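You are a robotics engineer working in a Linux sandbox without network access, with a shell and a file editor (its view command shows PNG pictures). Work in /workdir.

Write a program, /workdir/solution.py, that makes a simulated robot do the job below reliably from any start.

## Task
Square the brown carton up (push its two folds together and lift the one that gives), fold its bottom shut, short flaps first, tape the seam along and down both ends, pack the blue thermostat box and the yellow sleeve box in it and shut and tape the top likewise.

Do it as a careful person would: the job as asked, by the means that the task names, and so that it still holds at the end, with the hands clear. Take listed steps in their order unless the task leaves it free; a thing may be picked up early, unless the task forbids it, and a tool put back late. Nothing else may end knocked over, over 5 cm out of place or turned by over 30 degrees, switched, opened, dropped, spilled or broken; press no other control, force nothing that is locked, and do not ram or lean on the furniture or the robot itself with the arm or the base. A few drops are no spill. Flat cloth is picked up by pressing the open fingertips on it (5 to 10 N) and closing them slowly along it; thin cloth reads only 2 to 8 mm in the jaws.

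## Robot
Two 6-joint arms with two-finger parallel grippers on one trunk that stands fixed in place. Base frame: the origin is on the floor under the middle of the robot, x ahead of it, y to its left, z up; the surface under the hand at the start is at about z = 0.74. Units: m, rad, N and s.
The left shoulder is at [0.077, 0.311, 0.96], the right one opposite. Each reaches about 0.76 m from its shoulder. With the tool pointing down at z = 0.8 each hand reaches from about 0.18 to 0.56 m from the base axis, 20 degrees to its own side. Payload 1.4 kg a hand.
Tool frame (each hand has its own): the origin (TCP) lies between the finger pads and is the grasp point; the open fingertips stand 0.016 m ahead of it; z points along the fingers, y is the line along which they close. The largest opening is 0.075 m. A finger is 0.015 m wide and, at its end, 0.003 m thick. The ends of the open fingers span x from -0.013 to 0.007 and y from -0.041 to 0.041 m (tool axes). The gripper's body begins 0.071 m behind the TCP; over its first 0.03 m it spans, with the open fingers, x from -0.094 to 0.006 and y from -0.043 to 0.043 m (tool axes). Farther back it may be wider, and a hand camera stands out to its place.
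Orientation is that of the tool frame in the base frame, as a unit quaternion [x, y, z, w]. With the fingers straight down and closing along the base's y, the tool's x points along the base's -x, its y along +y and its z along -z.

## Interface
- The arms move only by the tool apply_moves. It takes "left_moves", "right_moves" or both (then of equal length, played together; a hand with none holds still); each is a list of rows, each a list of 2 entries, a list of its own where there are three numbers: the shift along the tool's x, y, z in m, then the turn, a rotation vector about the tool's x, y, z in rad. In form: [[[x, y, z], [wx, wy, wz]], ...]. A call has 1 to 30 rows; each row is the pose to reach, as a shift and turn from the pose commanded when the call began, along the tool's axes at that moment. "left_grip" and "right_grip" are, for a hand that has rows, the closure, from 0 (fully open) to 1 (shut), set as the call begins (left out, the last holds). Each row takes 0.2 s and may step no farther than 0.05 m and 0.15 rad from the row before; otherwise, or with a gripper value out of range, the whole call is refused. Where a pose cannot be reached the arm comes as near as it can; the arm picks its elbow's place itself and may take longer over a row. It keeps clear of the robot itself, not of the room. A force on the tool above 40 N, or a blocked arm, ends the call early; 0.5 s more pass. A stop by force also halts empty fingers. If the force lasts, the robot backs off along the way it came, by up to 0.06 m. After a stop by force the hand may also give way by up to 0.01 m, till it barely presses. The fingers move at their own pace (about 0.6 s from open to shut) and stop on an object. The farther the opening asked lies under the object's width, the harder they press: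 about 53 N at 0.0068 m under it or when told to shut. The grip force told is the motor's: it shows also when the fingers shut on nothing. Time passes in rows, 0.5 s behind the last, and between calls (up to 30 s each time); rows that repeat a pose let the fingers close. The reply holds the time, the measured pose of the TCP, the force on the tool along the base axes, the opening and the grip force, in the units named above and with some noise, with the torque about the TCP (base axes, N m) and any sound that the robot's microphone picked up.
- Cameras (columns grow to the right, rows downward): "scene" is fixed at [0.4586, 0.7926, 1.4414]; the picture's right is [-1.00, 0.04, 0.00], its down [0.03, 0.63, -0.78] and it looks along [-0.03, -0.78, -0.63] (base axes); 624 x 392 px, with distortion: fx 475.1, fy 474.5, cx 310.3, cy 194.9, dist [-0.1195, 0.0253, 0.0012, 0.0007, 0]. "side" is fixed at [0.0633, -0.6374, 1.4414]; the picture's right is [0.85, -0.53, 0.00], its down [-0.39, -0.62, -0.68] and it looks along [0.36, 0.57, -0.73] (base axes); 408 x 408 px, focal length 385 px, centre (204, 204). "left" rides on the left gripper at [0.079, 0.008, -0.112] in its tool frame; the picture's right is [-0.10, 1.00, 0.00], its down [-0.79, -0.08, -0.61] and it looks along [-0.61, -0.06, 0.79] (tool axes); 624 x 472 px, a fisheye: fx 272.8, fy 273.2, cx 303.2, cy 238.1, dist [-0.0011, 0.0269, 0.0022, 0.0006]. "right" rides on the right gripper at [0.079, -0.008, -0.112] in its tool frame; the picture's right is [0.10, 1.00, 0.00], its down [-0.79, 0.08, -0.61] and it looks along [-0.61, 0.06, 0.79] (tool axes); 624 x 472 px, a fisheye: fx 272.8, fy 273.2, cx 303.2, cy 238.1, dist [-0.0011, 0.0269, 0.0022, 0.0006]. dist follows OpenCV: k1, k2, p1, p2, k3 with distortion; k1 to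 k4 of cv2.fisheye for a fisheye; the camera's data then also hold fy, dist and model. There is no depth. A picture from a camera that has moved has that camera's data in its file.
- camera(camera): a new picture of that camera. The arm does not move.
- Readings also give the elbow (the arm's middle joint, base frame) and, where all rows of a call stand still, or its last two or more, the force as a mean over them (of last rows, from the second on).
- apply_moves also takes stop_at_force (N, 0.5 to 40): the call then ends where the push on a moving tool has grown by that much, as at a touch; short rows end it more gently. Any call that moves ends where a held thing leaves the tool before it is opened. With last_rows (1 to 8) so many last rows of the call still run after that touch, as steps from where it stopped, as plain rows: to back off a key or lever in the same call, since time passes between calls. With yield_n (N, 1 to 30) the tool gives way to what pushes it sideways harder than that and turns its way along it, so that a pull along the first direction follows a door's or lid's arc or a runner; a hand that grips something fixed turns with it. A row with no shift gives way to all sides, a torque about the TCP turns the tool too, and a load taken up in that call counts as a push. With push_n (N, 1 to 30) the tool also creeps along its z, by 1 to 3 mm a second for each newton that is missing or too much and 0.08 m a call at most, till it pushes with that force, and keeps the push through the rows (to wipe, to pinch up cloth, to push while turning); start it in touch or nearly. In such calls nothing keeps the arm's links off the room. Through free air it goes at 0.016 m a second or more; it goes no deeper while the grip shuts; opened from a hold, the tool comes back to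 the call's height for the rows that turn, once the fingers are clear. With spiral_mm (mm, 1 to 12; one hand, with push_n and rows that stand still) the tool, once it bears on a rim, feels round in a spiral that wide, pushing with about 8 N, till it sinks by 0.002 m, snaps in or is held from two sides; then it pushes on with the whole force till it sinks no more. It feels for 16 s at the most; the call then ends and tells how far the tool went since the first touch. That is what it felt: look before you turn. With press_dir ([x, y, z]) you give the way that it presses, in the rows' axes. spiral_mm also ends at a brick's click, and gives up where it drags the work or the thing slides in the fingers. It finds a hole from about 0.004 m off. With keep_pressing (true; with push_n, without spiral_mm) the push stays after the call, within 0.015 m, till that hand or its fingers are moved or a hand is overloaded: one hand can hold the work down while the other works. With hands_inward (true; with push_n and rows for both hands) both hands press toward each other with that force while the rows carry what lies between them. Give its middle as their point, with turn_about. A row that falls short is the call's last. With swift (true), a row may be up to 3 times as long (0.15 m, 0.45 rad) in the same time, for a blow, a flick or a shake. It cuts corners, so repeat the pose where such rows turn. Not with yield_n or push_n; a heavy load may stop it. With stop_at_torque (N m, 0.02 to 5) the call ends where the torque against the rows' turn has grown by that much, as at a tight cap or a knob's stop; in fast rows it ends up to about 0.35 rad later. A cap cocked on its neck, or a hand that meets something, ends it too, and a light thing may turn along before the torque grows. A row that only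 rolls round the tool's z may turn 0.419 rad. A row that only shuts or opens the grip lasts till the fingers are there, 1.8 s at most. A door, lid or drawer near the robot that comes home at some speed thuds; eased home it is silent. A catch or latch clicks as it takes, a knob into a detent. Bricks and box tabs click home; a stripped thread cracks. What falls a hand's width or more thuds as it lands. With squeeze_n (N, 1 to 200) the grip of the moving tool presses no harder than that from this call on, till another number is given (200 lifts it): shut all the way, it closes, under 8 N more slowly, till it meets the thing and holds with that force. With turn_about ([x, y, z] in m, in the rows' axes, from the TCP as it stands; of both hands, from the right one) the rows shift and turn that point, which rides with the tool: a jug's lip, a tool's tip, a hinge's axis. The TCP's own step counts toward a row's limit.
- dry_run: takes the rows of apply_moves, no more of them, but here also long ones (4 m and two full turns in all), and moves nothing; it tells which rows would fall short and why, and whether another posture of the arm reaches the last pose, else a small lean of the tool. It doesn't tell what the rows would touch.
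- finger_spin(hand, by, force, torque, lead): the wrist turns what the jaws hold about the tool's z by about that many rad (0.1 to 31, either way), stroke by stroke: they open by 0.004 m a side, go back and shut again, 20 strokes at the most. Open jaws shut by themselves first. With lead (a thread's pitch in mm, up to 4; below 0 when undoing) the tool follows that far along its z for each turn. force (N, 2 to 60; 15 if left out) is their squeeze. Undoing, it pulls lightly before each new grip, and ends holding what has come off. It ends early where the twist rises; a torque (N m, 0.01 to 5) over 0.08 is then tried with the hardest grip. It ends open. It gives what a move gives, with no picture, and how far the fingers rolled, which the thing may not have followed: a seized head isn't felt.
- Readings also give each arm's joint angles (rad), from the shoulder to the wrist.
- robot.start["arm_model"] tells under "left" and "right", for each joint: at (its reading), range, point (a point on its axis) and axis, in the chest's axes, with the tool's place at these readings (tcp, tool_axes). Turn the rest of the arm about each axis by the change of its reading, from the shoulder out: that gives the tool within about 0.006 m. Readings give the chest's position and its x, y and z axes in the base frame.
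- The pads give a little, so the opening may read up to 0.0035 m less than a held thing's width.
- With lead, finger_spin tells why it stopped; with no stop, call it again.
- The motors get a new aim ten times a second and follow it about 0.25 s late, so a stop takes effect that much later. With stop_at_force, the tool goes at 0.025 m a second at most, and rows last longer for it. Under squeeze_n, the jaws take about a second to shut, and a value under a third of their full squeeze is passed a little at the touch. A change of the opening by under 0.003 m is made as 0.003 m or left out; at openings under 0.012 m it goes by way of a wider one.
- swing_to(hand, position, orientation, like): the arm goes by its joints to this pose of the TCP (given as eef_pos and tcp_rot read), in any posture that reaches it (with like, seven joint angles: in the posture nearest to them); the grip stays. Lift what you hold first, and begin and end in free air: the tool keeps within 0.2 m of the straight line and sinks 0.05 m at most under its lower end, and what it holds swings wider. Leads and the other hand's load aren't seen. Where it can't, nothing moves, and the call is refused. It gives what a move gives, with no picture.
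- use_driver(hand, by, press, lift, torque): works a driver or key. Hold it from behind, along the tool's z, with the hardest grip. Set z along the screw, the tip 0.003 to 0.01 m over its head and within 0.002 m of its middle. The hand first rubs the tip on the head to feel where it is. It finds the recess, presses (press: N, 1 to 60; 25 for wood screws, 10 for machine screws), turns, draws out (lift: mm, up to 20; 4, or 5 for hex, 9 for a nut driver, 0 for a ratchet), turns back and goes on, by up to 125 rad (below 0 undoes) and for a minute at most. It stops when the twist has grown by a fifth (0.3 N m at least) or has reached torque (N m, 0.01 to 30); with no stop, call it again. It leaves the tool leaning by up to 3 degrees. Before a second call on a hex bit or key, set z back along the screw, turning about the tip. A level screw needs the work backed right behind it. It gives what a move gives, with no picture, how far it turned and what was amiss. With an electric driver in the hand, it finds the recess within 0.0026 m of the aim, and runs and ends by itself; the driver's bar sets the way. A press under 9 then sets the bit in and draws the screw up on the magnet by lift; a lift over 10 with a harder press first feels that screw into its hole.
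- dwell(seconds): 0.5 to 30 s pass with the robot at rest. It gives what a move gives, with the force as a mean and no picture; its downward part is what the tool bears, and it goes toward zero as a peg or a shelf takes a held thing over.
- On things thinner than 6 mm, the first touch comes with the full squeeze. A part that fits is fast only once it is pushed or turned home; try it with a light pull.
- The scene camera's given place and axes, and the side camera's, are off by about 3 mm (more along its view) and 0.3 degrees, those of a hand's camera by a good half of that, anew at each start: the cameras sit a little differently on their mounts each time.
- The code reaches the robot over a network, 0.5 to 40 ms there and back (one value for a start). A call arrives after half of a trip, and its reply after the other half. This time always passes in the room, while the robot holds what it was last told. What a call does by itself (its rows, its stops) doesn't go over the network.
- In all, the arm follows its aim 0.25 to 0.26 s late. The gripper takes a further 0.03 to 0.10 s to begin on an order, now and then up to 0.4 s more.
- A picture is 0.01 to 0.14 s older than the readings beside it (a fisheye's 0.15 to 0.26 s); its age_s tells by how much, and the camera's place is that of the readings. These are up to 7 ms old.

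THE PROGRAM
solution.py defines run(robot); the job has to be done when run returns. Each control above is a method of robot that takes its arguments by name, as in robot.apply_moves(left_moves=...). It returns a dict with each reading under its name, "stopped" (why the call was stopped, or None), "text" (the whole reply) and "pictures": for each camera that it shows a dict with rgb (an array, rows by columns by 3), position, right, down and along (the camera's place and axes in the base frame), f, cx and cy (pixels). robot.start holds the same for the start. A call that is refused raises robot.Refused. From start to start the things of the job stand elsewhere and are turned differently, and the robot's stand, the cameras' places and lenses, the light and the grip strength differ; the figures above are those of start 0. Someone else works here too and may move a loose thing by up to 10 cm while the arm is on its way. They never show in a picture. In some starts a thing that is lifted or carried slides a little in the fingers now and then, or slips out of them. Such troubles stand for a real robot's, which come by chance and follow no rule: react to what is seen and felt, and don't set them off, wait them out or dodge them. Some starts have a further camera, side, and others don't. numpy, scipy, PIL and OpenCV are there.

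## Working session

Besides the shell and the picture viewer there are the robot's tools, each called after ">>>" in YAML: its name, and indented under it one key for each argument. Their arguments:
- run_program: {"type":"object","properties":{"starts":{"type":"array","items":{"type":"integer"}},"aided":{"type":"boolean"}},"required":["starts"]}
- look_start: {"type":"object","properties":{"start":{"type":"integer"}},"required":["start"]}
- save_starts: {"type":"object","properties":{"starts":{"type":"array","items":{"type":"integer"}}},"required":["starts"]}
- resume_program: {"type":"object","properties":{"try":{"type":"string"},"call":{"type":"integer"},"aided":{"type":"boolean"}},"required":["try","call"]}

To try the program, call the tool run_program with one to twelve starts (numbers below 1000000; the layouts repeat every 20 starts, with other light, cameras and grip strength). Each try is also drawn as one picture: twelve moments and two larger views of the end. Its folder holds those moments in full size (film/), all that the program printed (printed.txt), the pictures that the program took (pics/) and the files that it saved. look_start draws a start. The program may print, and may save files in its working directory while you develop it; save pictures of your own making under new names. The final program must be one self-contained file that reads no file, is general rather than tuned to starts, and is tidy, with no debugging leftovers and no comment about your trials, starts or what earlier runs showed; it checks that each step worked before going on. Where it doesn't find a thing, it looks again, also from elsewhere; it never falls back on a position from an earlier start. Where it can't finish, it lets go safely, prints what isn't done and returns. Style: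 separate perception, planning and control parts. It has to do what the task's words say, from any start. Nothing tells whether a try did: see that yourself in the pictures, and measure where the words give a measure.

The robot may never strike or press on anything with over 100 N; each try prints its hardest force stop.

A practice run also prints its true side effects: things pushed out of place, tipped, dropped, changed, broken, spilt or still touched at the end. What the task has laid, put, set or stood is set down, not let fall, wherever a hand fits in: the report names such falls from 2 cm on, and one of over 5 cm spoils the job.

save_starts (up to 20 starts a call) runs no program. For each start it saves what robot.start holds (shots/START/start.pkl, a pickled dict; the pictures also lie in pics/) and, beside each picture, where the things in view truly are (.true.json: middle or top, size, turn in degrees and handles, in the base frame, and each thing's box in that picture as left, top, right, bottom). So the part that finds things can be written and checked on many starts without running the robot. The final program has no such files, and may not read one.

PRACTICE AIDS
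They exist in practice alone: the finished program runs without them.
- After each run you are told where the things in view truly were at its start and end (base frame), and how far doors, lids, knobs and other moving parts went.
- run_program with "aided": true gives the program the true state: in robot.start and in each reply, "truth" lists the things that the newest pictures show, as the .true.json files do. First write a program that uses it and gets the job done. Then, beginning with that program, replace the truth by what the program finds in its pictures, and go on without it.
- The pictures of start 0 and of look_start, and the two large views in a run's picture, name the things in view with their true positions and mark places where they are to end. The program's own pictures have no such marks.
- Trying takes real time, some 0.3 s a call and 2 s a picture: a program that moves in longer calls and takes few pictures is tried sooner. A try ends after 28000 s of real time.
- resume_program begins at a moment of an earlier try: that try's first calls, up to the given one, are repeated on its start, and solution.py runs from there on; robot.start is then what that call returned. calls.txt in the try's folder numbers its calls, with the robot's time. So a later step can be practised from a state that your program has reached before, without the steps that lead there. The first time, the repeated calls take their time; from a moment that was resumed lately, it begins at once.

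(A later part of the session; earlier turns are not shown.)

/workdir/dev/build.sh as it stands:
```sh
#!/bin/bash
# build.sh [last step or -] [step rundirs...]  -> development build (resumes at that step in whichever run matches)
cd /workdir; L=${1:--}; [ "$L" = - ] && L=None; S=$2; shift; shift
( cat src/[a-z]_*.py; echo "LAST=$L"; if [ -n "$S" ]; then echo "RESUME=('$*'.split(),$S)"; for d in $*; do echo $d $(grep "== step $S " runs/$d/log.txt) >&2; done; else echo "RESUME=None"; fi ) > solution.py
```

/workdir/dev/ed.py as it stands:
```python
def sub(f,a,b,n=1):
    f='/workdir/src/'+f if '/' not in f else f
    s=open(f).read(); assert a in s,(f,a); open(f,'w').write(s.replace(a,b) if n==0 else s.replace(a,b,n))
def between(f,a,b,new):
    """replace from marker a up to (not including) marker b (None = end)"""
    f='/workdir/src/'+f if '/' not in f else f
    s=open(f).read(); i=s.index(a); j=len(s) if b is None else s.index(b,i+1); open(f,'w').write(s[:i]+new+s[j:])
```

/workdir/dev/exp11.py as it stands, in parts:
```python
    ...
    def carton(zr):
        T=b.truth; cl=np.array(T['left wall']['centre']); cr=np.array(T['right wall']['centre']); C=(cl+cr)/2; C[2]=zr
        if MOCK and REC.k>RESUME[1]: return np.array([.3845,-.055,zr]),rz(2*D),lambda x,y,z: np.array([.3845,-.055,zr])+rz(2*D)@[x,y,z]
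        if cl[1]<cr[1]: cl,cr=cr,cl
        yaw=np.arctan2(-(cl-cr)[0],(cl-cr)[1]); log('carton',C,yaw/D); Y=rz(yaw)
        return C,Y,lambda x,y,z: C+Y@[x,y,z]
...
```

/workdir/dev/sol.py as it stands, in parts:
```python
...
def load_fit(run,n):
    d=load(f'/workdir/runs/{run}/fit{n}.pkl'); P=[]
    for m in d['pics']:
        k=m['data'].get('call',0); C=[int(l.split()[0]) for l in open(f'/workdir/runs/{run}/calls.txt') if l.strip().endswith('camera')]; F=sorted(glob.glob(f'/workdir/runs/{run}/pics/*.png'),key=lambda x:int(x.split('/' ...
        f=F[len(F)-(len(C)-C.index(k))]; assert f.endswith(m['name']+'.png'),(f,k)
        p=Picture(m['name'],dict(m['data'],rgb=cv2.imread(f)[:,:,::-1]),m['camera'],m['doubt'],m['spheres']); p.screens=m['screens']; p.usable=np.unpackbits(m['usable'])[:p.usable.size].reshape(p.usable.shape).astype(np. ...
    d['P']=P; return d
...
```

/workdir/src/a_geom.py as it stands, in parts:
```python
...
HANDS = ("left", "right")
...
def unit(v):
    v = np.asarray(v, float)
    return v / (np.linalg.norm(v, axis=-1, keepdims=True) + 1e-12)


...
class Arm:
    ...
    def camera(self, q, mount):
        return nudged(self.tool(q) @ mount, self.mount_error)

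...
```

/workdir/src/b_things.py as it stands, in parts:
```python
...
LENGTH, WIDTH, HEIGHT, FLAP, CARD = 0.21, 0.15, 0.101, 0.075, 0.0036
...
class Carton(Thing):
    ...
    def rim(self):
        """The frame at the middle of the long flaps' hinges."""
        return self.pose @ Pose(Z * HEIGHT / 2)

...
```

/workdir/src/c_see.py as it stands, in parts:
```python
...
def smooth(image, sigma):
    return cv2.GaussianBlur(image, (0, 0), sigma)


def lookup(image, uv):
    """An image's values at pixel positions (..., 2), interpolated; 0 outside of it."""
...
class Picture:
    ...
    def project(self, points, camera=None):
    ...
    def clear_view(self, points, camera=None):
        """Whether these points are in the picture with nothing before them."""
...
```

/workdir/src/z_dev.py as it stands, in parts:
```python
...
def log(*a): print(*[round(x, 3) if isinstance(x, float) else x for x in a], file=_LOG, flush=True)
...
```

```bash
cd /workdir && dev/cl 081_start12 396 432 | cut -c1-170; dev/cl 075_start8 214 232 | cut -c1-150 | head -30
```

```text
 [396] l [.389 .002 .853] e[4 -19 35] 10.3d F[2 4 19] w.000
 [397] r [.337 -.018 1.058] e[1 -3 8] 1.7d F[-1 -1 6] w.022
 TEXT ['heard: rip, rip']
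 [398] r [.262 .091 1.014] e[-2 -4 -3] 2.5d F[-0 -4 2] w.022
 TEXT ['heard: rip, rip, rip']
T [399] (0.095, .0138, 49, 0, 4) [.455, -.063, .792] -57.0 90 btf=90 ftf=90 ltf=90 rtf=90
 roller [3 84 15] tilt [-3.1 -.3 .5] carton [1 -8 -0]
 [400] r [.253 .11 .954] e[-6 20 -3] 10.6d F[-4 3 -0] w.022
 TEXT ['heard: rip, rip']
T [401] (0.1206, -.05, 49, -4, 0) [.455, -.063, .792] -57.0 90 btf=90 ftf=90 ltf=90 rtf=90
 roller [5 112 -48] tilt [-1.7 -.2 .3] carton [1 -8 -0]
 [402] r [.282 .066 .986] e[-9 23 -3] 10.0d F[-3 8 -5] w.022
 TEXT ['heard: snap, rip, snap']
T [403] (0.1206, -.05, 31, -4, 0) [.455, -.063, .792] -57.0 90 btf=90 ftf=90 ltf=90 rtf=90
 roller [7 117 -51] tilt [-1.4 -.9 .7] carton [1 -8 -0]
 [404] r [.326 .005 1.096] e[-3 -1 -17] 3.5d F[-0 1 -8] w.022
 [405] l [.41 .01 .892] e[-2 -3 -2] .7d F[-0 1 -3] w.000
 [406] r [.318 -.741 1.186] e[-28 29 100] 19.7d F[-0 0 2] w.000
 TEXT ['heard: thud', 'stopped in row 26 (right hand): the held thing left the tool; the commanded pose is now the measured one']
!! retry a move stopped: stopped in row 26 (right hand): the held thing left the tool; the commanded pose is now the measured one
 [407] r [.318 -.74 1.187] e[-0 0 0] .2d F[-1 0 1] w.038
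 [408] l [.408 .009 .89] e[-2 -1 -2] .2d F[2 -0 1] w.000
 [409] r [.318 -.74 1.187] e[-1 -0 0] .1d F[-2 3 -2] w.038
 [410] r [.327 -.789 .883] e[1 -2 2] .7d F[-2 4 -0] w.038
# [413] fit66 tape g q=.93 ri48/51 sc0/0 si8/9 x=.367 y=-.820 yaw=7 sd3.2 err [2 -2 0] yaw .1 tilt 0 handle [2 -2 0]
# [415] fit67 tape g q=.94 sc0/0 ri48/51 x=.367 y=-.820 yaw=7 sd3.3 err [2 -2 0] yaw .2 tilt 0 handle [2 -2 0]
lean right [.28 -.848 .824] .0 7.67
 [416] r [.279 -.844 .821] e[-1 3 -3] .7d F[-2 9 0] w.075
# [418] fit68 tape g q=.96 sc0/0 ri65/68 x=.369 y=-.818 yaw=7 sd2.7 err [4 0 0] yaw .2 tilt 0 handle [5 -1 0]
lean right [.282 -.846 .794] .0 6.753
lean right [.308 -.843 .766] .0 6.433
 [419] r [.305 -.838 .765] e[-2 5 -1] .7d F[-2 9 0] w.075
 [420] r [.306 -.838 .766] e[-2 5 -0] 1.1d F[-3 8 2] w.022
lean right [.308 -.843 .78] .0 6.538
 [421] r [.316 -.688 .781] e[-8 -3 -10] 2.9d F[2 -8 -5] w.022
# [422] fit69 tape g q=.77 ri24/31 x=-.025 y=.017 z=.065 yaw=180 pitch=-51 roll=180 sd5.4 err [3 3 3] yaw -.1 tilt 1 handle [3 4 4]
 [423] r [.312 -.69 .765] e[-11 -3 -8] 3.7d F[-1 4 -2] w.022
 [424] r [.313 -.69 .763] e[-3 2 1] .6d F[-1 5 2] w.022
 [425] r [.312 -.69 .761] e[-4 2 -1] .8d F[-1 3 0] w.075
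 [426] r [.294 -.705 .815] e[1 3 -4] .8d F[0 -0 -3] w.075
 [214] r [.437 -.663 .769] e[-0 -2 1] .5d F[-5 5 -1] w.022
 [215] r [.438 -.663 .77] e[0 -2 1] .8d F[0 0 0] w.075
 [216] r [.422 -.67 .833] e[-2 1 -1] .5d F[3 -3 -1] w.075
# [218] fit37 tape g q=.99 sc10/10 ri73/74 x=.478 y=-.613 yaw=35 sd2.4 err [2 1 0] yaw .0 tilt 0 handle [2 0 0]
styles .024 -157 -142
 [219] l [.333 -.098 1.015] e[-1 -2 2] .7d F[-6 4 -3] w.000
# [222] fit38 carton q=.92 sc17/17 le89/101 ri36/37 x=.395 y=-.105 yaw=38 near=40 far=40 sway=1 wall=90 sd2.7 n[0 -1 0] f[0 -1 -1] l[-1 -2 -1] r[-1 -1
styles .024 -157 -142
 [223] l [.326 -.1 .923] e[-4 -17 37] 9.7d F[-0 -0 27] w.000
held [-.009 0 -.007]
# [226] fit39 carton q=.80 sc13/16 le90/118 ri31/33 x=.396 y=-.099 yaw=39 sway=-0 sd2.5 n[1 4 -1] f[-1 6 0] l[0 5 -1] r[1 6 -1] | btf=6 fbf=89
 [227] r [.429 -.663 .836] e[1 1 2] .6d F[-6 9 -1] w.075
 [228] r [.429 -.668 .833] e[1 1 1] .5d F[2 -4 1] w.075
# [230] fit40 tape g q=.99 sc8/8 ri80/81 x=.478 y=-.614 yaw=35 sd2.3 err [2 -0 0] yaw -.0 tilt 0 handle [2 -1 0]
 [231] r [.436 -.664 .766] e[1 1 1] .6d F[-3 4 0] w.075
 [232] r [.436 -.664 .764] e[-0 1 -1] .4d F[-3 3 -0] w.022
```

```bash
cd /workdir; dev/sp <<E
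import re
np.set_printoptions(precision=2,linewidth=200)
items=[]
for run in '079_start0 079_start4 079_start5 081_start7 081_start16 081_start17'.split():
    L=open(f'/workdir/runs/{run}/log.txt').read().split('\n'); n=None
    for l in L:
        m=re.match(r'# \[\d+\] fit(\d+)',l)
        if m: n=int(m[1])
        if re.match(r'== step (10|15) ',l): items.append((run,n))
rows=[]
for run,n in items:
    d=load_fit(run,n); rim=d['thing'].rim
    s=np.arange(-.19,.19,.001); x=np.arange(-.06,.06,.001); E=LENGTH/2+CARD
    S,Xg=np.meshgrid(s,x); P=np.stack([Xg,np.clip(S,-E,E),CARD/2-np.maximum(abs(S)-E,0)],-1)
    ims=[]
    for p,c in zip(d['P'],d['cameras']):
        if p.name in HANDS:
            uv=p.project(rim@P,c).astype(np.float32); ims.append(cv2.remap(p.data['rgb'][:,:,::-1].copy(),uv,None,1))
    while len(ims)<2: ims.append(ims[0]*0)
    rows.append(np.hstack([ims[1][:,:260],ims[0][:,120:]]))
print(items)
cv2.imwrite('/workdir/v/a.png',np.vstack([np.hstack(rows[i:i+2]) for i in range(0,len(rows),2)]))
E
```

```text
[('079_start0', 39), ('079_start0', 69), ('079_start4', 41), ('079_start4', 71), ('079_start5', 37), ('079_start5', 63), ('081_start7', 46), ('081_start7', 73), ('081_start16', 41), ('081_start16', 69), ('081_start17', 48), ('081_start17', 75)]
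```

View /workdir/v/a.png

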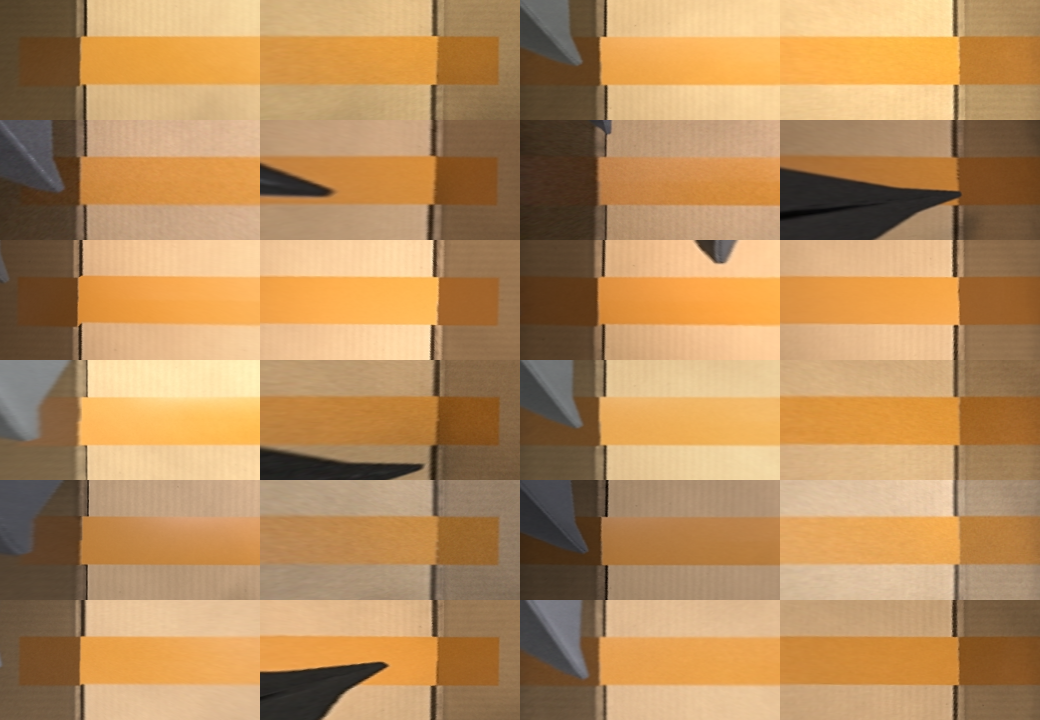

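```bash
cd /workdir && sed -n 120,367p src/c_see.py; cat dev/mock_extra.py
```

```text
    def clear_view(self, points, camera=None):
        """Whether these points are in the picture with nothing before them."""
        camera = camera or self.camera
        distance = np.linalg.norm(points - camera.p, axis=-1)
        rays = unit(points - camera.p)
        clear = lookup(self.usable, self.project(points, camera)) > 0.99
        clear &= cast(camera.p, rays, [SHELF, MAST] + self.screens) > distance
        centres, radii = self.spheres[0] - camera.p, self.spheres[1] + 0.008
        along = rays @ centres.T
        hit = ((centres ** 2).sum(axis=-1) - along ** 2 < radii ** 2) & (along > 0)
        return clear & ~(hit & (along < distance[..., None] + radii)).any(axis=-1)

    def on_level(self, uv, height):
        """Where the rays through these pixels meet a level plane, 2 m away at the most."""
        rays = self.rays(uv)
        drop = np.maximum(self.camera.p[2] - height, 0.05)
        return self.camera.p + rays * np.minimum(drop / np.maximum(-rays[..., 2], 1e-3), 2)[..., None]

    def evidence(self, colour):
        """For each pixel 1 if it has the colour, -1 if not, 0 if it shows something known."""
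        rows, columns = np.indices(self.usable.shape)[:, 2::4, 2::4]
        clear = self.clear_view(self.on_level(np.stack([columns, rows], axis=-1), TABLE))
        return (2 * self.map(colour) - 1) * cv2.resize(np.float32(clear), self.usable.shape[::-1])

    def map(self, colour):
        """For each pixel, how much it looks like this colour, from 0 to 1."""
        if colour not in self.maps:
            self.maps[colour] = COLOURS[colour](self).astype(np.float32)
        return self.maps[colour]


def card_colour(p):
    return ramp(p.warm, 0.17, 0.37) * ramp(np.abs(p.green - 0.045), 0.2, 0.12)


def red_colour(p):
    return ramp(-p.green, 0.1, 0.26) * ramp(p.warm, 0.15, 0.3)


def tape_colour(p):
    return ramp(p.warm, 0.66, 0.86) * ramp(p.green, 0.0, 0.07)


def filled(colour):
    """A colour map with the white labels inside its patches filled in."""
    mask = cv2.dilate((colour > 0.5).astype(np.uint8), np.ones((3, 3)))
    hulls = np.zeros_like(mask)
    for contour in cv2.findContours(mask, cv2.RETR_EXTERNAL, cv2.CHAIN_APPROX_SIMPLE)[0]:
        cv2.fillConvexPoly(hulls, cv2.convexHull(contour), 1)
    return np.maximum(colour, cv2.erode(hulls, np.ones((3, 3))))


def blue_colour(p):
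    return filled(ramp(-p.warm, 0.18, 0.45) * ramp(np.abs(p.green), 0.25, 0.15) * (p.light > 30))


def yellow_colour(p):
    return filled(ramp(p.warm, 0.18, 0.45) * ramp(p.green / np.maximum(p.warm, 0.3), 0.2, 0.27))


COLOURS = {"card": card_colour, "red": red_colour, "tape": tape_colour, "blue": blue_colour,
           "yellow": yellow_colour}
EDGE_SPACING = 7.0


def outline(picture, camera, blocks):
    """Samples of the blocks' common outline: block numbers, points in the blocks' own frames,
    and the directions, square to the line of sight, that lead out of the outline."""
    numbers, spots, outward = [], [], []
    for number, block in enumerate(blocks):
        eye = block.pose.inv() @ camera.p
        for axis in range(3):
            i, j = (axis + 1) % 3, (axis + 2) % 3
            for a, b in ((1, 1), (1, -1), (-1, 1), (-1, -1)):
                if (a * eye[i] > block.half[i]) == (b * eye[j] > block.half[j]):
                    continue
                middle, along = np.zeros(3), np.eye(3)[axis]
                middle[[i, j]] = a * block.half[i], b * block.half[j]
                ends = unit([middle - eye + along * block.half[axis] * s for s in (1, -1)])
                count = int(np.linalg.norm(ends[0] - ends[1]) * picture.focal[0] / EDGE_SPACING)
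                normal = unit(np.cross(along, middle - eye))
                normal = block.pose.R @ normal * np.sign(normal @ middle)
                for share in (np.arange(count) + 0.5) / max(count, 1):
                    numbers.append(number)
                    spots.append(middle + along * block.half[axis] * (2 * share - 1))
                    outward.append(normal)
    numbers, spots = np.array(numbers, int), np.reshape(spots, (-1, 3))
    outward = np.reshape(outward, (-1, 3))
    points = place_spots(blocks, numbers, spots)
    keep = picture.clear_view(points, camera)
    for pixels in (0.2, 3.0):
        beside = unit(points - camera.p) + outward * pixels / picture.focal[0]
        keep &= np.isinf(cast(camera.p, beside, blocks))
    return numbers[keep], spots[keep], outward[keep]


def place_spots(blocks, numbers, spots):
    origins = np.array([block.pose.p for block in blocks])[numbers]
    rotations = np.array([block.pose.R for block in blocks])[numbers]
    return origins + np.einsum("nij,nj->ni", rotations, spots)


def find_edges(picture, camera, colour, points, outward, reach):
    """Looks along the outward directions for where the colour ends. Returns the normals, in the
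    camera's frame, of the planes of sight through the edges, and which of them were found."""
    depth = 4
    steps = np.arange(-reach - depth, reach + depth + 1) / picture.focal[0]
    sight = unit(points - camera.p)
    uv = picture.project(camera.p + sight[:, None] + outward[:, None] * steps[:, None], camera)
    profile, usable = lookup(picture.map(colour), uv), lookup(picture.usable, uv) > 0.99
    windows = np.lib.stride_tricks.sliding_window_view(profile, 2 * depth + 1, axis=1)
    whole = np.lib.stride_tricks.sliding_window_view(usable, 2 * depth + 1, axis=1).all(axis=-1)
    drop = (windows[..., :depth].mean(axis=-1) - windows[..., depth + 1:].mean(axis=-1)) * whole
    offsets = np.arange(-reach, reach + 1)
    best = np.argmax(drop - 0.25 * np.abs(offsets) / reach, axis=1)
    rows = np.arange(len(best))
    window = windows[rows, best]
    inner, outer = window[:, :2].mean(axis=1), window[:, -2:].mean(axis=1)
    share = np.clip((window - outer[:, None]) / np.maximum(inner - outer, 0.2)[:, None], 0, 1)
    angle = (offsets[best] + share.sum(axis=1) - depth - 0.5) / picture.focal[0]
    return unit(outward - sight * angle[:, None]) @ camera.R, drop[rows, best] > 0.5


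class Fit:
    """Fits a thing's outline to pictures. 'doubts' names the measures that may change, and by how
    much; each camera may shift within its own doubt.

    Afterward: thing, cameras, errors (of the measures), for each picture the edge samples that are
    'seen' and that 'match' an edge of the thing's colour, and the 'quality', their ratio over all.
    """

    EDGE_NOISE = 2.5
    further_doubts = ()

    def __init__(self, thing, doubts, pictures, reaches=(16, 10, 6, 4)):
        self.guess, self.names, self.pictures = thing, list(doubts), pictures
        self.scale = np.concatenate([list(doubts.values()), self.further_doubts]
                                    + [np.repeat(p.doubt, 3) for p in pictures])
        state = np.zeros(len(self.scale))
        for reach in reaches:
            edges = self._measure(state, reach)
            state = self._solve(state, edges, reach)
        self.thing, self.cameras = self._thing(state), self._cameras(state)
        errors = np.sqrt(np.diag(np.linalg.inv(self.information))) * self.scale
        self.errors = dict(zip(self.names, errors))
        misses = self._misses(self.thing.blocks(), self.cameras, edges)
        self.match = np.array([(np.abs(miss) < 2.5).sum() for miss in misses])
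        self.quality = self.match.sum() / max(self.seen.sum(), 1)

    def _thing(self, state):
        return self.guess.but(**{name: getattr(self.guess, name) + change
                                 for name, change in zip(self.names, state * self.scale)})

    def _mounted_cameras(self, further):
        return [picture.camera for picture in self.pictures]

    def _cameras(self, state):
        further, shifts = np.split((state * self.scale)[len(self.names):],
                                   [len(self.further_doubts)])
        return [nudged(camera, shift)
                for camera, shift in zip(self._mounted_cameras(further), shifts.reshape(-1, 6))]

    def _measure(self, state, reach):
        blocks, edges, seen = self._thing(state).blocks(), [], []
        for picture, camera in zip(self.pictures, self._cameras(state)):
            numbers, spots, outward = outline(picture, camera, blocks)
            points = place_spots(blocks, numbers, spots)
            planes, found = find_edges(picture, camera, self.guess.colour, points, outward, reach)
            edges.append((numbers[found], spots[found], planes[found]))
            seen.append(len(found))
        self.seen = np.array(seen)
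        return edges

    def _misses(self, blocks, cameras, edges):
        """For each picture, how many pixels each sample lies off its edge."""
        return [(unit(place_spots(blocks, numbers, spots) - camera.p) @ camera.R * planes).sum(axis=1)
                * picture.focal[0]
                for picture, camera, (numbers, spots, planes) in zip(self.pictures, cameras, edges)]

    def _solve(self, state, edges, reach):
        blocks, cameras = self._thing(state).blocks(), self._cameras(state)
        misses, slopes = np.concatenate(self._misses(blocks, cameras, edges)), []
        for k, varied in enumerate(state + np.eye(len(state)) * 0.01):
            scene = (self._thing(varied).blocks(), cameras) if k < len(self.names) else (
                blocks, self._cameras(varied))
            slopes.append((np.concatenate(self._misses(*scene, edges)) - misses) / 0.01)
        slopes, change = np.array(slopes), np.zeros(len(state))
        for width in np.geomspace(2 * reach, max(reach / 3, 1.5), 8):
            weights = 1 / (1 + ((misses + change @ slopes) / width) ** 2) ** 2
            weighted = slopes * weights / self.EDGE_NOISE ** 2
            self.information = weighted @ slopes.T + np.eye(len(state))
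            change = -np.linalg.solve(self.information, weighted @ misses + state)
        return state + change


class Calibration(Fit):
    """A fit that also finds one arm's errors, from its camera's pictures in several postures.
    Afterward 'arm' is the arm as it truly stands."""

    further_doubts = ARM_DOUBTS

    def __init__(self, hand, thing, doubts, pictures):
        self.hand = hand
        super().__init__(thing, doubts, pictures, (44, 30, 18, 10, 6, 4))

    def _mounted_cameras(self, further):
        self.arm = Arm(self.hand, further)
        return [self.arm.camera(p.joints, p.mount) if p.name == self.hand else p.camera
                for p in self.pictures]


def search(thing, pictures, distance=np.inf, turn=180.0):
    """Finds where on the table, within a distance and a turn of its present place, the thing best
    covers pixels of its colour. Returns it and the share of its probes that agree, per picture."""
    points, signs = thing.probes()
    maps = [picture.evidence(thing.colour) for picture in pictures]
    rng = np.random.default_rng(0)

    def offsets(yaws):
        return points @ np.swapaxes(rz(yaws), -1, -2) + Z * (TABLE + thing.z)

    def allowed(places):
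        x, y, yaw = places.T
        return places[(np.hypot(x - thing.x, y - thing.y) <= distance) & (np.abs(x - 0.52) < 0.36)
                      & (np.abs(y + 0.2) < 0.62) & (np.abs(wrap(yaw - thing.yaw)) <= turn)]

    def agreement(places):
        world = offsets(places[:, 2]) + (places * [1, 1, 0])[:, None]
        return np.array([(lookup(evidence, picture.project(world)) * signs).mean(axis=1)
                         for picture, evidence in zip(pictures, maps)])

    places = [np.array([[thing.x, thing.y, thing.yaw]])]
    for picture, evidence in zip(pictures, maps):
        pixels = np.argwhere(evidence > 0.3)[:, ::-1]
        if len(pixels):
            yaws = thing.yaw + rng.uniform(-turn, turn, 8000)
            probes = offsets(yaws)[np.arange(len(yaws)), rng.choice(np.flatnonzero(signs > 0), 8000)]
            spots = picture.on_level(rng.choice(pixels, len(yaws)), probes[:, 2]) - probes
            places.append(allowed(np.column_stack([spots[:, :2], yaws]))[:700])
    places = np.vstack(places)
    for spread in (1, 0.6, 0.3, 0.15):
        best = places[np.argsort(-agreement(places).sum(axis=0))[:int(60 * spread)]]
        scatter = rng.normal(size=(500, 3)) * spread * [0.015, 0.015, 8]
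        places = np.vstack([best, allowed(rng.choice(best, 500) + scatter)])
    scores = agreement(places)
    best = np.argmax(scores.sum(axis=0))
    return thing.but(**dict(zip(("x", "y", "yaw"), places[best]))), scores[:, best]
_true_up=true_up
def true_up(cell):
    look=Cell.look; n=[0]
    def fake(s,name,*a,**k):
        n[0]+=1
        if n[0]>1: s.things[name]=s.things[name].sheared(90.,'far')
        return s.things[name]
    Cell.look=fake; _true_up(cell); Cell.look=look
def pinch_card(cell,hand): cell.body.grip([hand],1); cell.engaged.add(hand); return True
_D['truth']={n:0 for n in BOXES}

def _pi(s,pose,force,point): Pose.__init__(s,pose.p,pose.R)
Press.__init__=_pi
_rake=rake_box
def rake_box(cell,name): _rake(cell,name); b=cell.things[name]; cell.things[name]=b.but(x=b.x-.07); log('raked')
def find_inside(cell,box): return box
```

```bash
cd /workdir && python3 - <<'E'
exec(open('dev/ed.py').read())
between('c_see.py','def tape_colour','def filled','')
sub('c_see.py','''COLOURS = {"card": card_colour, "red": red_colour, "tape": tape_colour, "blue": blue_colour,
           "yellow": yellow_colour}''','''COLOURS = {"card": card_colour, "red": red_colour, "blue": blue_colour, "yellow": yellow_colour}''')
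open('src/c_see.py','a').write('''

def tape_contrast(carton, pictures):
    """How much more orange than the card beside it the tape's track looks, at stations up one end,
    along the seam and down the other end. It is minus infinity where no picture shows a station."""
    ends = [[((0, side * (LENGTH / 2 + CARD), -depth), side * Y) for depth in (0.04, 0.027, 0.014)]
            for side in (-1, 1)]
    seam = [((0, y, CARD / 2), Z) for y in np.linspace(-0.095, 0.095, 11)]
    stations, normals = np.swapaxes(ends[0] + seam + ends[1][::-1], 0, 1)
    rim, best = carton.rim, -np.inf
    for picture, side in product(pictures, (1, -1)):
        tape, card = (rim @ (stations + side * across * X) for across in (0.01, 0.045))
        facing = (unit(picture.camera.p - tape) @ rim.R * normals).sum(axis=1) > 0.25
        seen = facing & picture.clear_view(tape) & picture.clear_view(card)
        warmth = lookup(smooth(picture.warm, 1.2), picture.project(np.array([tape, card])))
        best = np.maximum(best, np.where(seen, warmth[0] - warmth[1], -np.inf))
    return best
''')
E
dev/build.sh -; dev/sp <<E
import re
np.set_printoptions(precision=2,linewidth=200)
for run in '075_start1 078_start9 078_start10 079_start0 079_start4 079_start5 081_start7 081_start16 081_start17'.split():
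    L=open(f'/workdir/runs/{run}/log.txt').read().split('\n'); n=None; last=''
    for l in L:
        m=re.match(r'# \[\d+\] fit(\d+)',l)
        if m: n=int(m[1])
        if l.startswith('== step'):
            if 'tape_seam' in last:
                d=load_fit(run,n); print(run[4:],' '.join('%3.0f'%(100*v) if v>-9 else '  -' for v in tape_contrast(d['thing'],d['P'])))
            last=l
E
```

```text
start1   -  21  28  67  64  62  59  59  58  57  56  57  61  64  85   0   2
start1  61  61  60  67  66  68  69  69  67  67  67  66  67  70  79  78  78
start9  58  55  57  84  82  82  83  83  83  83  83  83  80  81  89  87  86
start9  45  47  48  82  81  81  80  80  81  93  75  75  76  77  76  74  73
start10  45  40  41  77  75  72  74  76  77  77  79  79  79  70  91  91  85
start10   -   -   -  73  74  75  75  77  79  80  78  78  78  78  75  69  69
start0  47  44  46  80  80  79  82  77  73  70  72  73  74  77  96  93  94
start0  38  41  43  82  77  74  73  73  67  67  70  75  75  79  71  71  70
start4  39  27  30  70  69  77  76  77  68  70  71  73  76  82  83  78  72
start4  23  38  40  48  50  77  79  80  80  85  83  85  84  88  67  67  63
start5  63  65  67  80  81  78  76  71  70  67  66  68  66  64  67  66  64
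start5  59  60  63  75  75  76  77  77  77  76  73  73  72  74  62  60  59
start7   -   -  23 118 122  79  78  59  62  62  68  68  68  72  88  89  90
start7  43   -   -  82  79  80  80  79  77  78  84 104  81  83  82  78  73
start16  13  32  35  69  65  62  59  57  58  59  62  66  67  70  84  81  80
start16  37  35  35  61  59  59  59  60  64  66  72  68  71  74  76  71  70
start17  54  55  56  75  74  72  71  67  62  70  71  73  75  75  86  85  84
start17   -   -   -  69  68  70  73  73  74  77  77  80  80  81  81  78  72
```

```bash
cd /workdir && N=200 W=150 dev/lg 075_start1 9 | grep -A22 "(0, .0138, -5" | cut -c1-150; grep -h -A1 "T \[.*(0.1206, -0.05, 49" runs/0{75,78,79,81}*/log.txt | grep roller | tr -s ' ' | cut -c1-80 | paste - - ; n=$(grep -B3 "== step 10" runs/075_start1/log.txt | grep -o "^# \[[0-9]*" | tail -1 | tr -dc 0-9); dev/pv 075_start1 $((n-3)) $((n-1)) || grep -n "^$((n-5)) " -A6 runs/075_start1/calls.txt
```

```text
T [270] (0, .0138, -5, 1, 4) [.338, -.15, .866] -52.0 90 bbf=90 btf=6 fbf=90 lbf=90 lw=90 rbf=90 rw=90
 roller [3 3 14] tilt [-.7 -.3 0] carton [-2 -6 0]
 [271] t=449 l [.39 .003 .928] e[-6 -19 37] 11.9d F[-0 1 18] w0.000
 [272] t=456 r [.341 -.007 1.128] e[1 -1 4] 1.6d F[-2 -2 -0] w0.022
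 TEXT ['heard: rip, rip']
 [273] t=462 r [.258 .089 1.084] e[-3 -5 -5] 2.7d F[-0 -4 -2] w0.022
 TEXT ['heard: rip, rip, rip']
T [274] (0.095, .0138, 49, 0, 4) [.338, -.15, .866] -52.0 90 bbf=90 btf=6 fbf=90 lbf=90 lw=90 rbf=90 rw=90
 roller [-8 90 15] tilt [-2.4 .6 -1] carton [-2 -6 0]
 [275] t=467 r [.247 .105 1.028] e[-10 16 -8] 8.2d F[-3 3 -2] w0.022
 TEXT ['heard: rip']
T [276] (0.1206, -.05, 49, -4, 0) [.338, -.15, .866] -52.0 90 bbf=90 btf=6 fbf=90 lbf=90 lw=90 rbf=90 rw=90
 roller [-7 115 -44] tilt [-2.4 .6 -1] carton [-1 -7 0]
 [277] t=471 r [.282 .063 1.062] e[-11 17 -8] 8.4d F[-4 5 -4] w0.022
 TEXT ['heard: snap']
T [278] (0.1206, -.05, 31, -4, 0) [.339, -.15, .866] -52.0 90 bbf=90 btf=6 fbf=90 lbf=90 lw=90 rbf=90 rw=90
 roller [-3 118 -46] tilt [-1.2 .2 -.2] carton [-1 -6 0]
 [279] t=474 r [.33 .005 1.169] e[-7 -3 -21] 4.0d F[-2 -0 -7] w0.022
 [280] t=476 l [.412 .016 .967] e[-3 -2 1] .8d F[-4 0 -3] w0.000
 [281] t=484 r [.47 -.602 .972] e[-9 -3 -10] 4.2d F[-7 8 -8] w0.022
 [282] t=487 r [.403 -.666 .798] e[-11 -5 -9] 4.3d F[0 -1 -4] w0.022
# [283] fit46 tape g q=.98 ri47/48 x=.062 y=-.017 z=.037 yaw=0 pitch=-14 roll=181 sd1.5 err [-0 0 4] yaw .3 tilt 1 handle [-0 1 3]
 [284] t=489 r [.403 -.665 .765] e[-9 -3 -7] 3.3d F[-3 3 -2] w0.022
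 roller [ -7. 115. -44.] tilt [-2.4 0.6 -1. ] carton [-1. -7. 0.]	 roller [ -7. 117. -48.] tilt [-1.6 0.8 -1.4] carton [ 1. -3. -0.]
 roller [ 1. 114. -44.] tilt [-2.4 0. -0. ] carton [-9. -7. 1.]	 roller [ -2. 116. -47.] tilt [-1.7 0. -0. ] carton [-1. -4. -0.]
 roller [ 4. 116. -43.] tilt [-1.7 -0.4 0.7] carton [-11. -4. 1.]	 roller [ 1. 116. -45.] tilt [-1.7 0.1 -0.2] carton [-3. -3. -0.]
 roller [ 0. 115. -47.] tilt [-1.8 0.1 -0.1] carton [-8. -6. 1.]	 roller [ 2. 119. -52.] tilt [-0.6 -0.2 0.3] carton [-0. -2. -0.]
 roller [ 1. 115. -45.] tilt [-1.2 0.1 -0.2] carton [-5. -4. 1.]	 roller [ 6. 116. -48.] tilt [-0.3 -0.8 1.4] carton [-3. -4. -0.]
 roller [ 2. 116. -45.] tilt [-1. -0.5 0.9] carton [-9. -5. 1.]	 roller [ 2. 115. -47.] tilt [-2.3 0.2 -0.4] carton [-1. -4. 0.]
 roller [ 3. 114. -45.] tilt [-1.8 -0.8 1.3] carton [-2. -6. -0.]	 roller [ 2. 116. -45.] tilt [-0.9 -0.8 1.4] carton [ 0. -4. 0.]
 roller [ 2. 117. -51.] tilt [-1. 0.1 -0.2] carton [ 0. -3. -0.]	 roller [ 1. 118. -54.] tilt [-1.3 -0.2 0.4] carton [-0. -1. 0.]
 roller [ 2. 113. -46.] tilt [-1.2 -0.5 0.9] carton [-9. -7. 1.]	 roller [ 1. 117. -47.] tilt [-0.4 -0.2 0.3] carton [-2. -3. -0.]
 roller [ 2. 112. -45.] tilt [-2.3 -0. 0. ] carton [ -7. -10. 1.]	 roller [ 7. 118. -47.] tilt [-0.7 -0.5 0.8] carton [ 2. -3. -0.]
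 roller [ 1. 106. -44.] tilt [-3.7 0. -0. ] carton [ -5. -13. 1.]	 roller [ 5. 112. -48.] tilt [-1.7 -0.2 0.3] carton [ 1. -8. -0.]
 roller [ -0. 115. -46.] tilt [-1.9 0.4 -0.7] carton [ 1. -5. -0.]	 roller [ 1. 115. -45.] tilt [-1.9 -0.1 0.1] carton [-3. -4. 1.]
 roller [ 2. 117. -46.] tilt [-1.7 0.1 -0.1] carton [ 0. -3. -0.]	 roller [ -1. 112. -49.] tilt [-2.2 0.3 -0.5] carton [-4. -7. 1.]
 roller [ 3. 115. -52.] tilt [-1.7 -0. 0. ] carton [-3. -5. -0.]	 roller [ -2. 111. -42.] tilt [-2.5 -0. 0. ] carton [-4. -9. 1.]
 roller [ 2. 115. -45.] tilt [-1. -0.7 1.2] carton [-1. -4. -0.]	
290:290 499.4 s apply_moves
291-291 499.5 s camera
292-292 503.9 s apply_moves
293-293 503.9 s camera
294-294 504.0 s camera
295-295 504.0 s camera
296-296 508.0 s apply_movesTraceback (most recent call last):
  File "/tmp/s2.py", line 3, in <module>
    ims=[cv2.resize(cv2.imread(pic('075_start1',c)),(624,440)) for c in C]
                               ~~~^^^^^^^^^^^^^^^^
  File "<string>", line 46, in pic
ValueError: 292 is not in list
```

```bash
cd /workdir && dev/pv 075_start1 293 294; for f in runs/0{75,78,79,81}*/log.txt; do awk -v f=${f:5:11} '/T \[.*\(0.095, /{o="";on=1} on&&/heard/{s=$0; gsub(/.*heard: |\x27.*/,"",s); o=o" ["s"]"} /T \[.*-0.05, 49/{o=o" |"} /T \[.*-0.05, 31/{print f,o; on=0}' $f; done | paste - -
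```

```text
075_start1/  [rip] | [snap]	075_start1/  [rip, rip] | [snap, rip, snap]
075_start3/  [rip, rip] | [snap]	075_start3/  [rip, rip] | [snap, rip, snap]
075_start6/  [rip, rip] | [snap]	075_start6/  [rip, rip] | [snap, rip, snap]
078_start10  [rip, rip] | [snap]	078_start10  [rip, rip, snap, rip] | [snap]
078_start11  [rip, rip] | [snap]	078_start11  [rip, rip] | [snap, rip, snap]
078_start4/  [rip, rip] | [snap]	078_start9/  [rip, rip] | [snap]
078_start9/  [rip, rip] | [snap, rip, snap]	079_start0/  [rip, rip] | [snap]
079_start0/  [rip, rip, rip, snap, rip] | [snap]	079_start2/  [rip, rip, rip] | [snap]
079_start4/  [rip, rip] | [snap]	079_start4/  [rip, rip] | [snap, rip, snap, rip, snap]
079_start5/  [rip, rip] | [snap]	079_start5/  [rip, rip] | [snap, rip, snap]
081_start12  [rip, rip] | [snap]	081_start12  [rip, rip] | [snap, rip, snap]
081_start12  [rip, rip] | [snap, rip, snap]	081_start16  [rip, rip] | [snap]
081_start16  [rip, rip] | [snap, rip, snap]	081_start17  [rip, rip] | [snap]
081_start17  [rip, rip, snap, rip] | [snap]	081_start7/  [rip, rip] | [snap]
081_start7/  [rip, rip] | [snap, rip, snap]	
```

View /workdir/v/a.png

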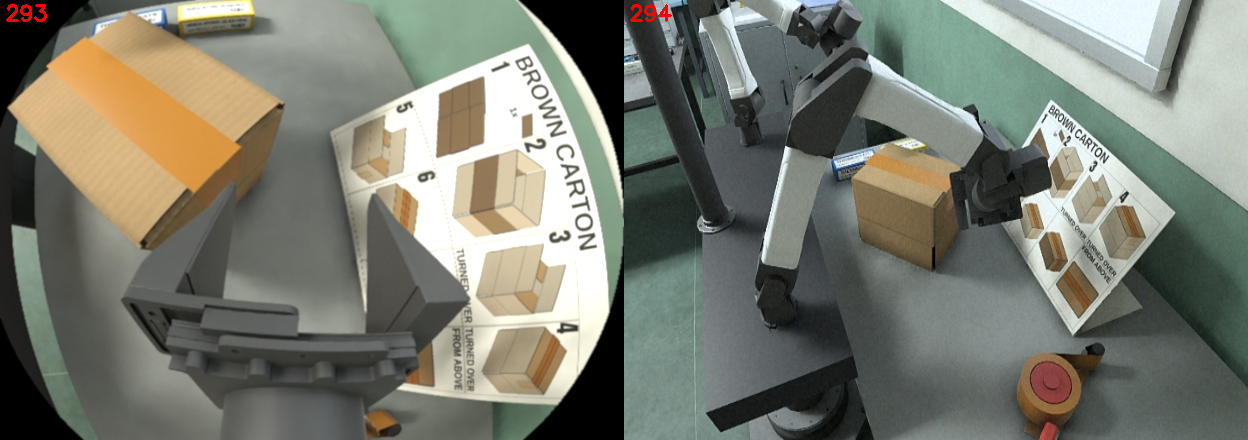

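```bash
cd /workdir && dev/sp <<E
a=cv2.imread(pic('075_start1',291)); print(a.shape)
import glob
b=cv2.imread(pic('075_start1',293))
cv2.imwrite('/workdir/v/a.png',a)
E
ls v pics | head -30
```

```text
(472, 624, 3)
pics:

v:
a.png
all_right_0.png
all_right_1.png
all_right_2.png
all_scene_0.png
all_scene_1.png
all_scene_2.png
all_side_0.png
all_side_1.png
all_side_2.png
b.png
```

View /workdir/v/a.png

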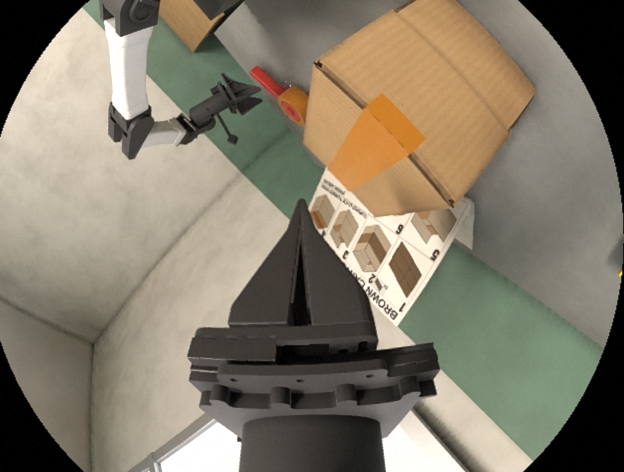

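```bash
cd /workdir; grep "^T .*-0.05, 10, 0, 0)\|^T .*, -5, 1, 4" runs/081_start7/log.txt | cut -c1-50; dev/sp <<E
import re
C=[int(c) for c in re.findall(r'T \[(\d+)\] \((?:-0.1456|0, 0.0138)',open('/workdir/runs/081_start7/log.txt').read())]
ims=[cv2.resize(cv2.imread(pic('081_start7',c))[40:260,230:420],None,fx=2,fy=2,interpolation=2) for c in C[:3]]
cv2.imwrite('/workdir/v/a.png',np.hstack(ims))
E
```

```text
T [249] (-0.1456, -0.05, 10, 0, 0) [0.335, -0.156,
T [255] (0, 0.0138, -5, 1, 4) [0.336, -0.155, 0.86
T [420] (-0.1456, -0.05, 10, 0, 0) [0.45, -0.057, 
T [426] (0, 0.0138, -5, 1, 4) [0.45, -0.057, 0.792
```

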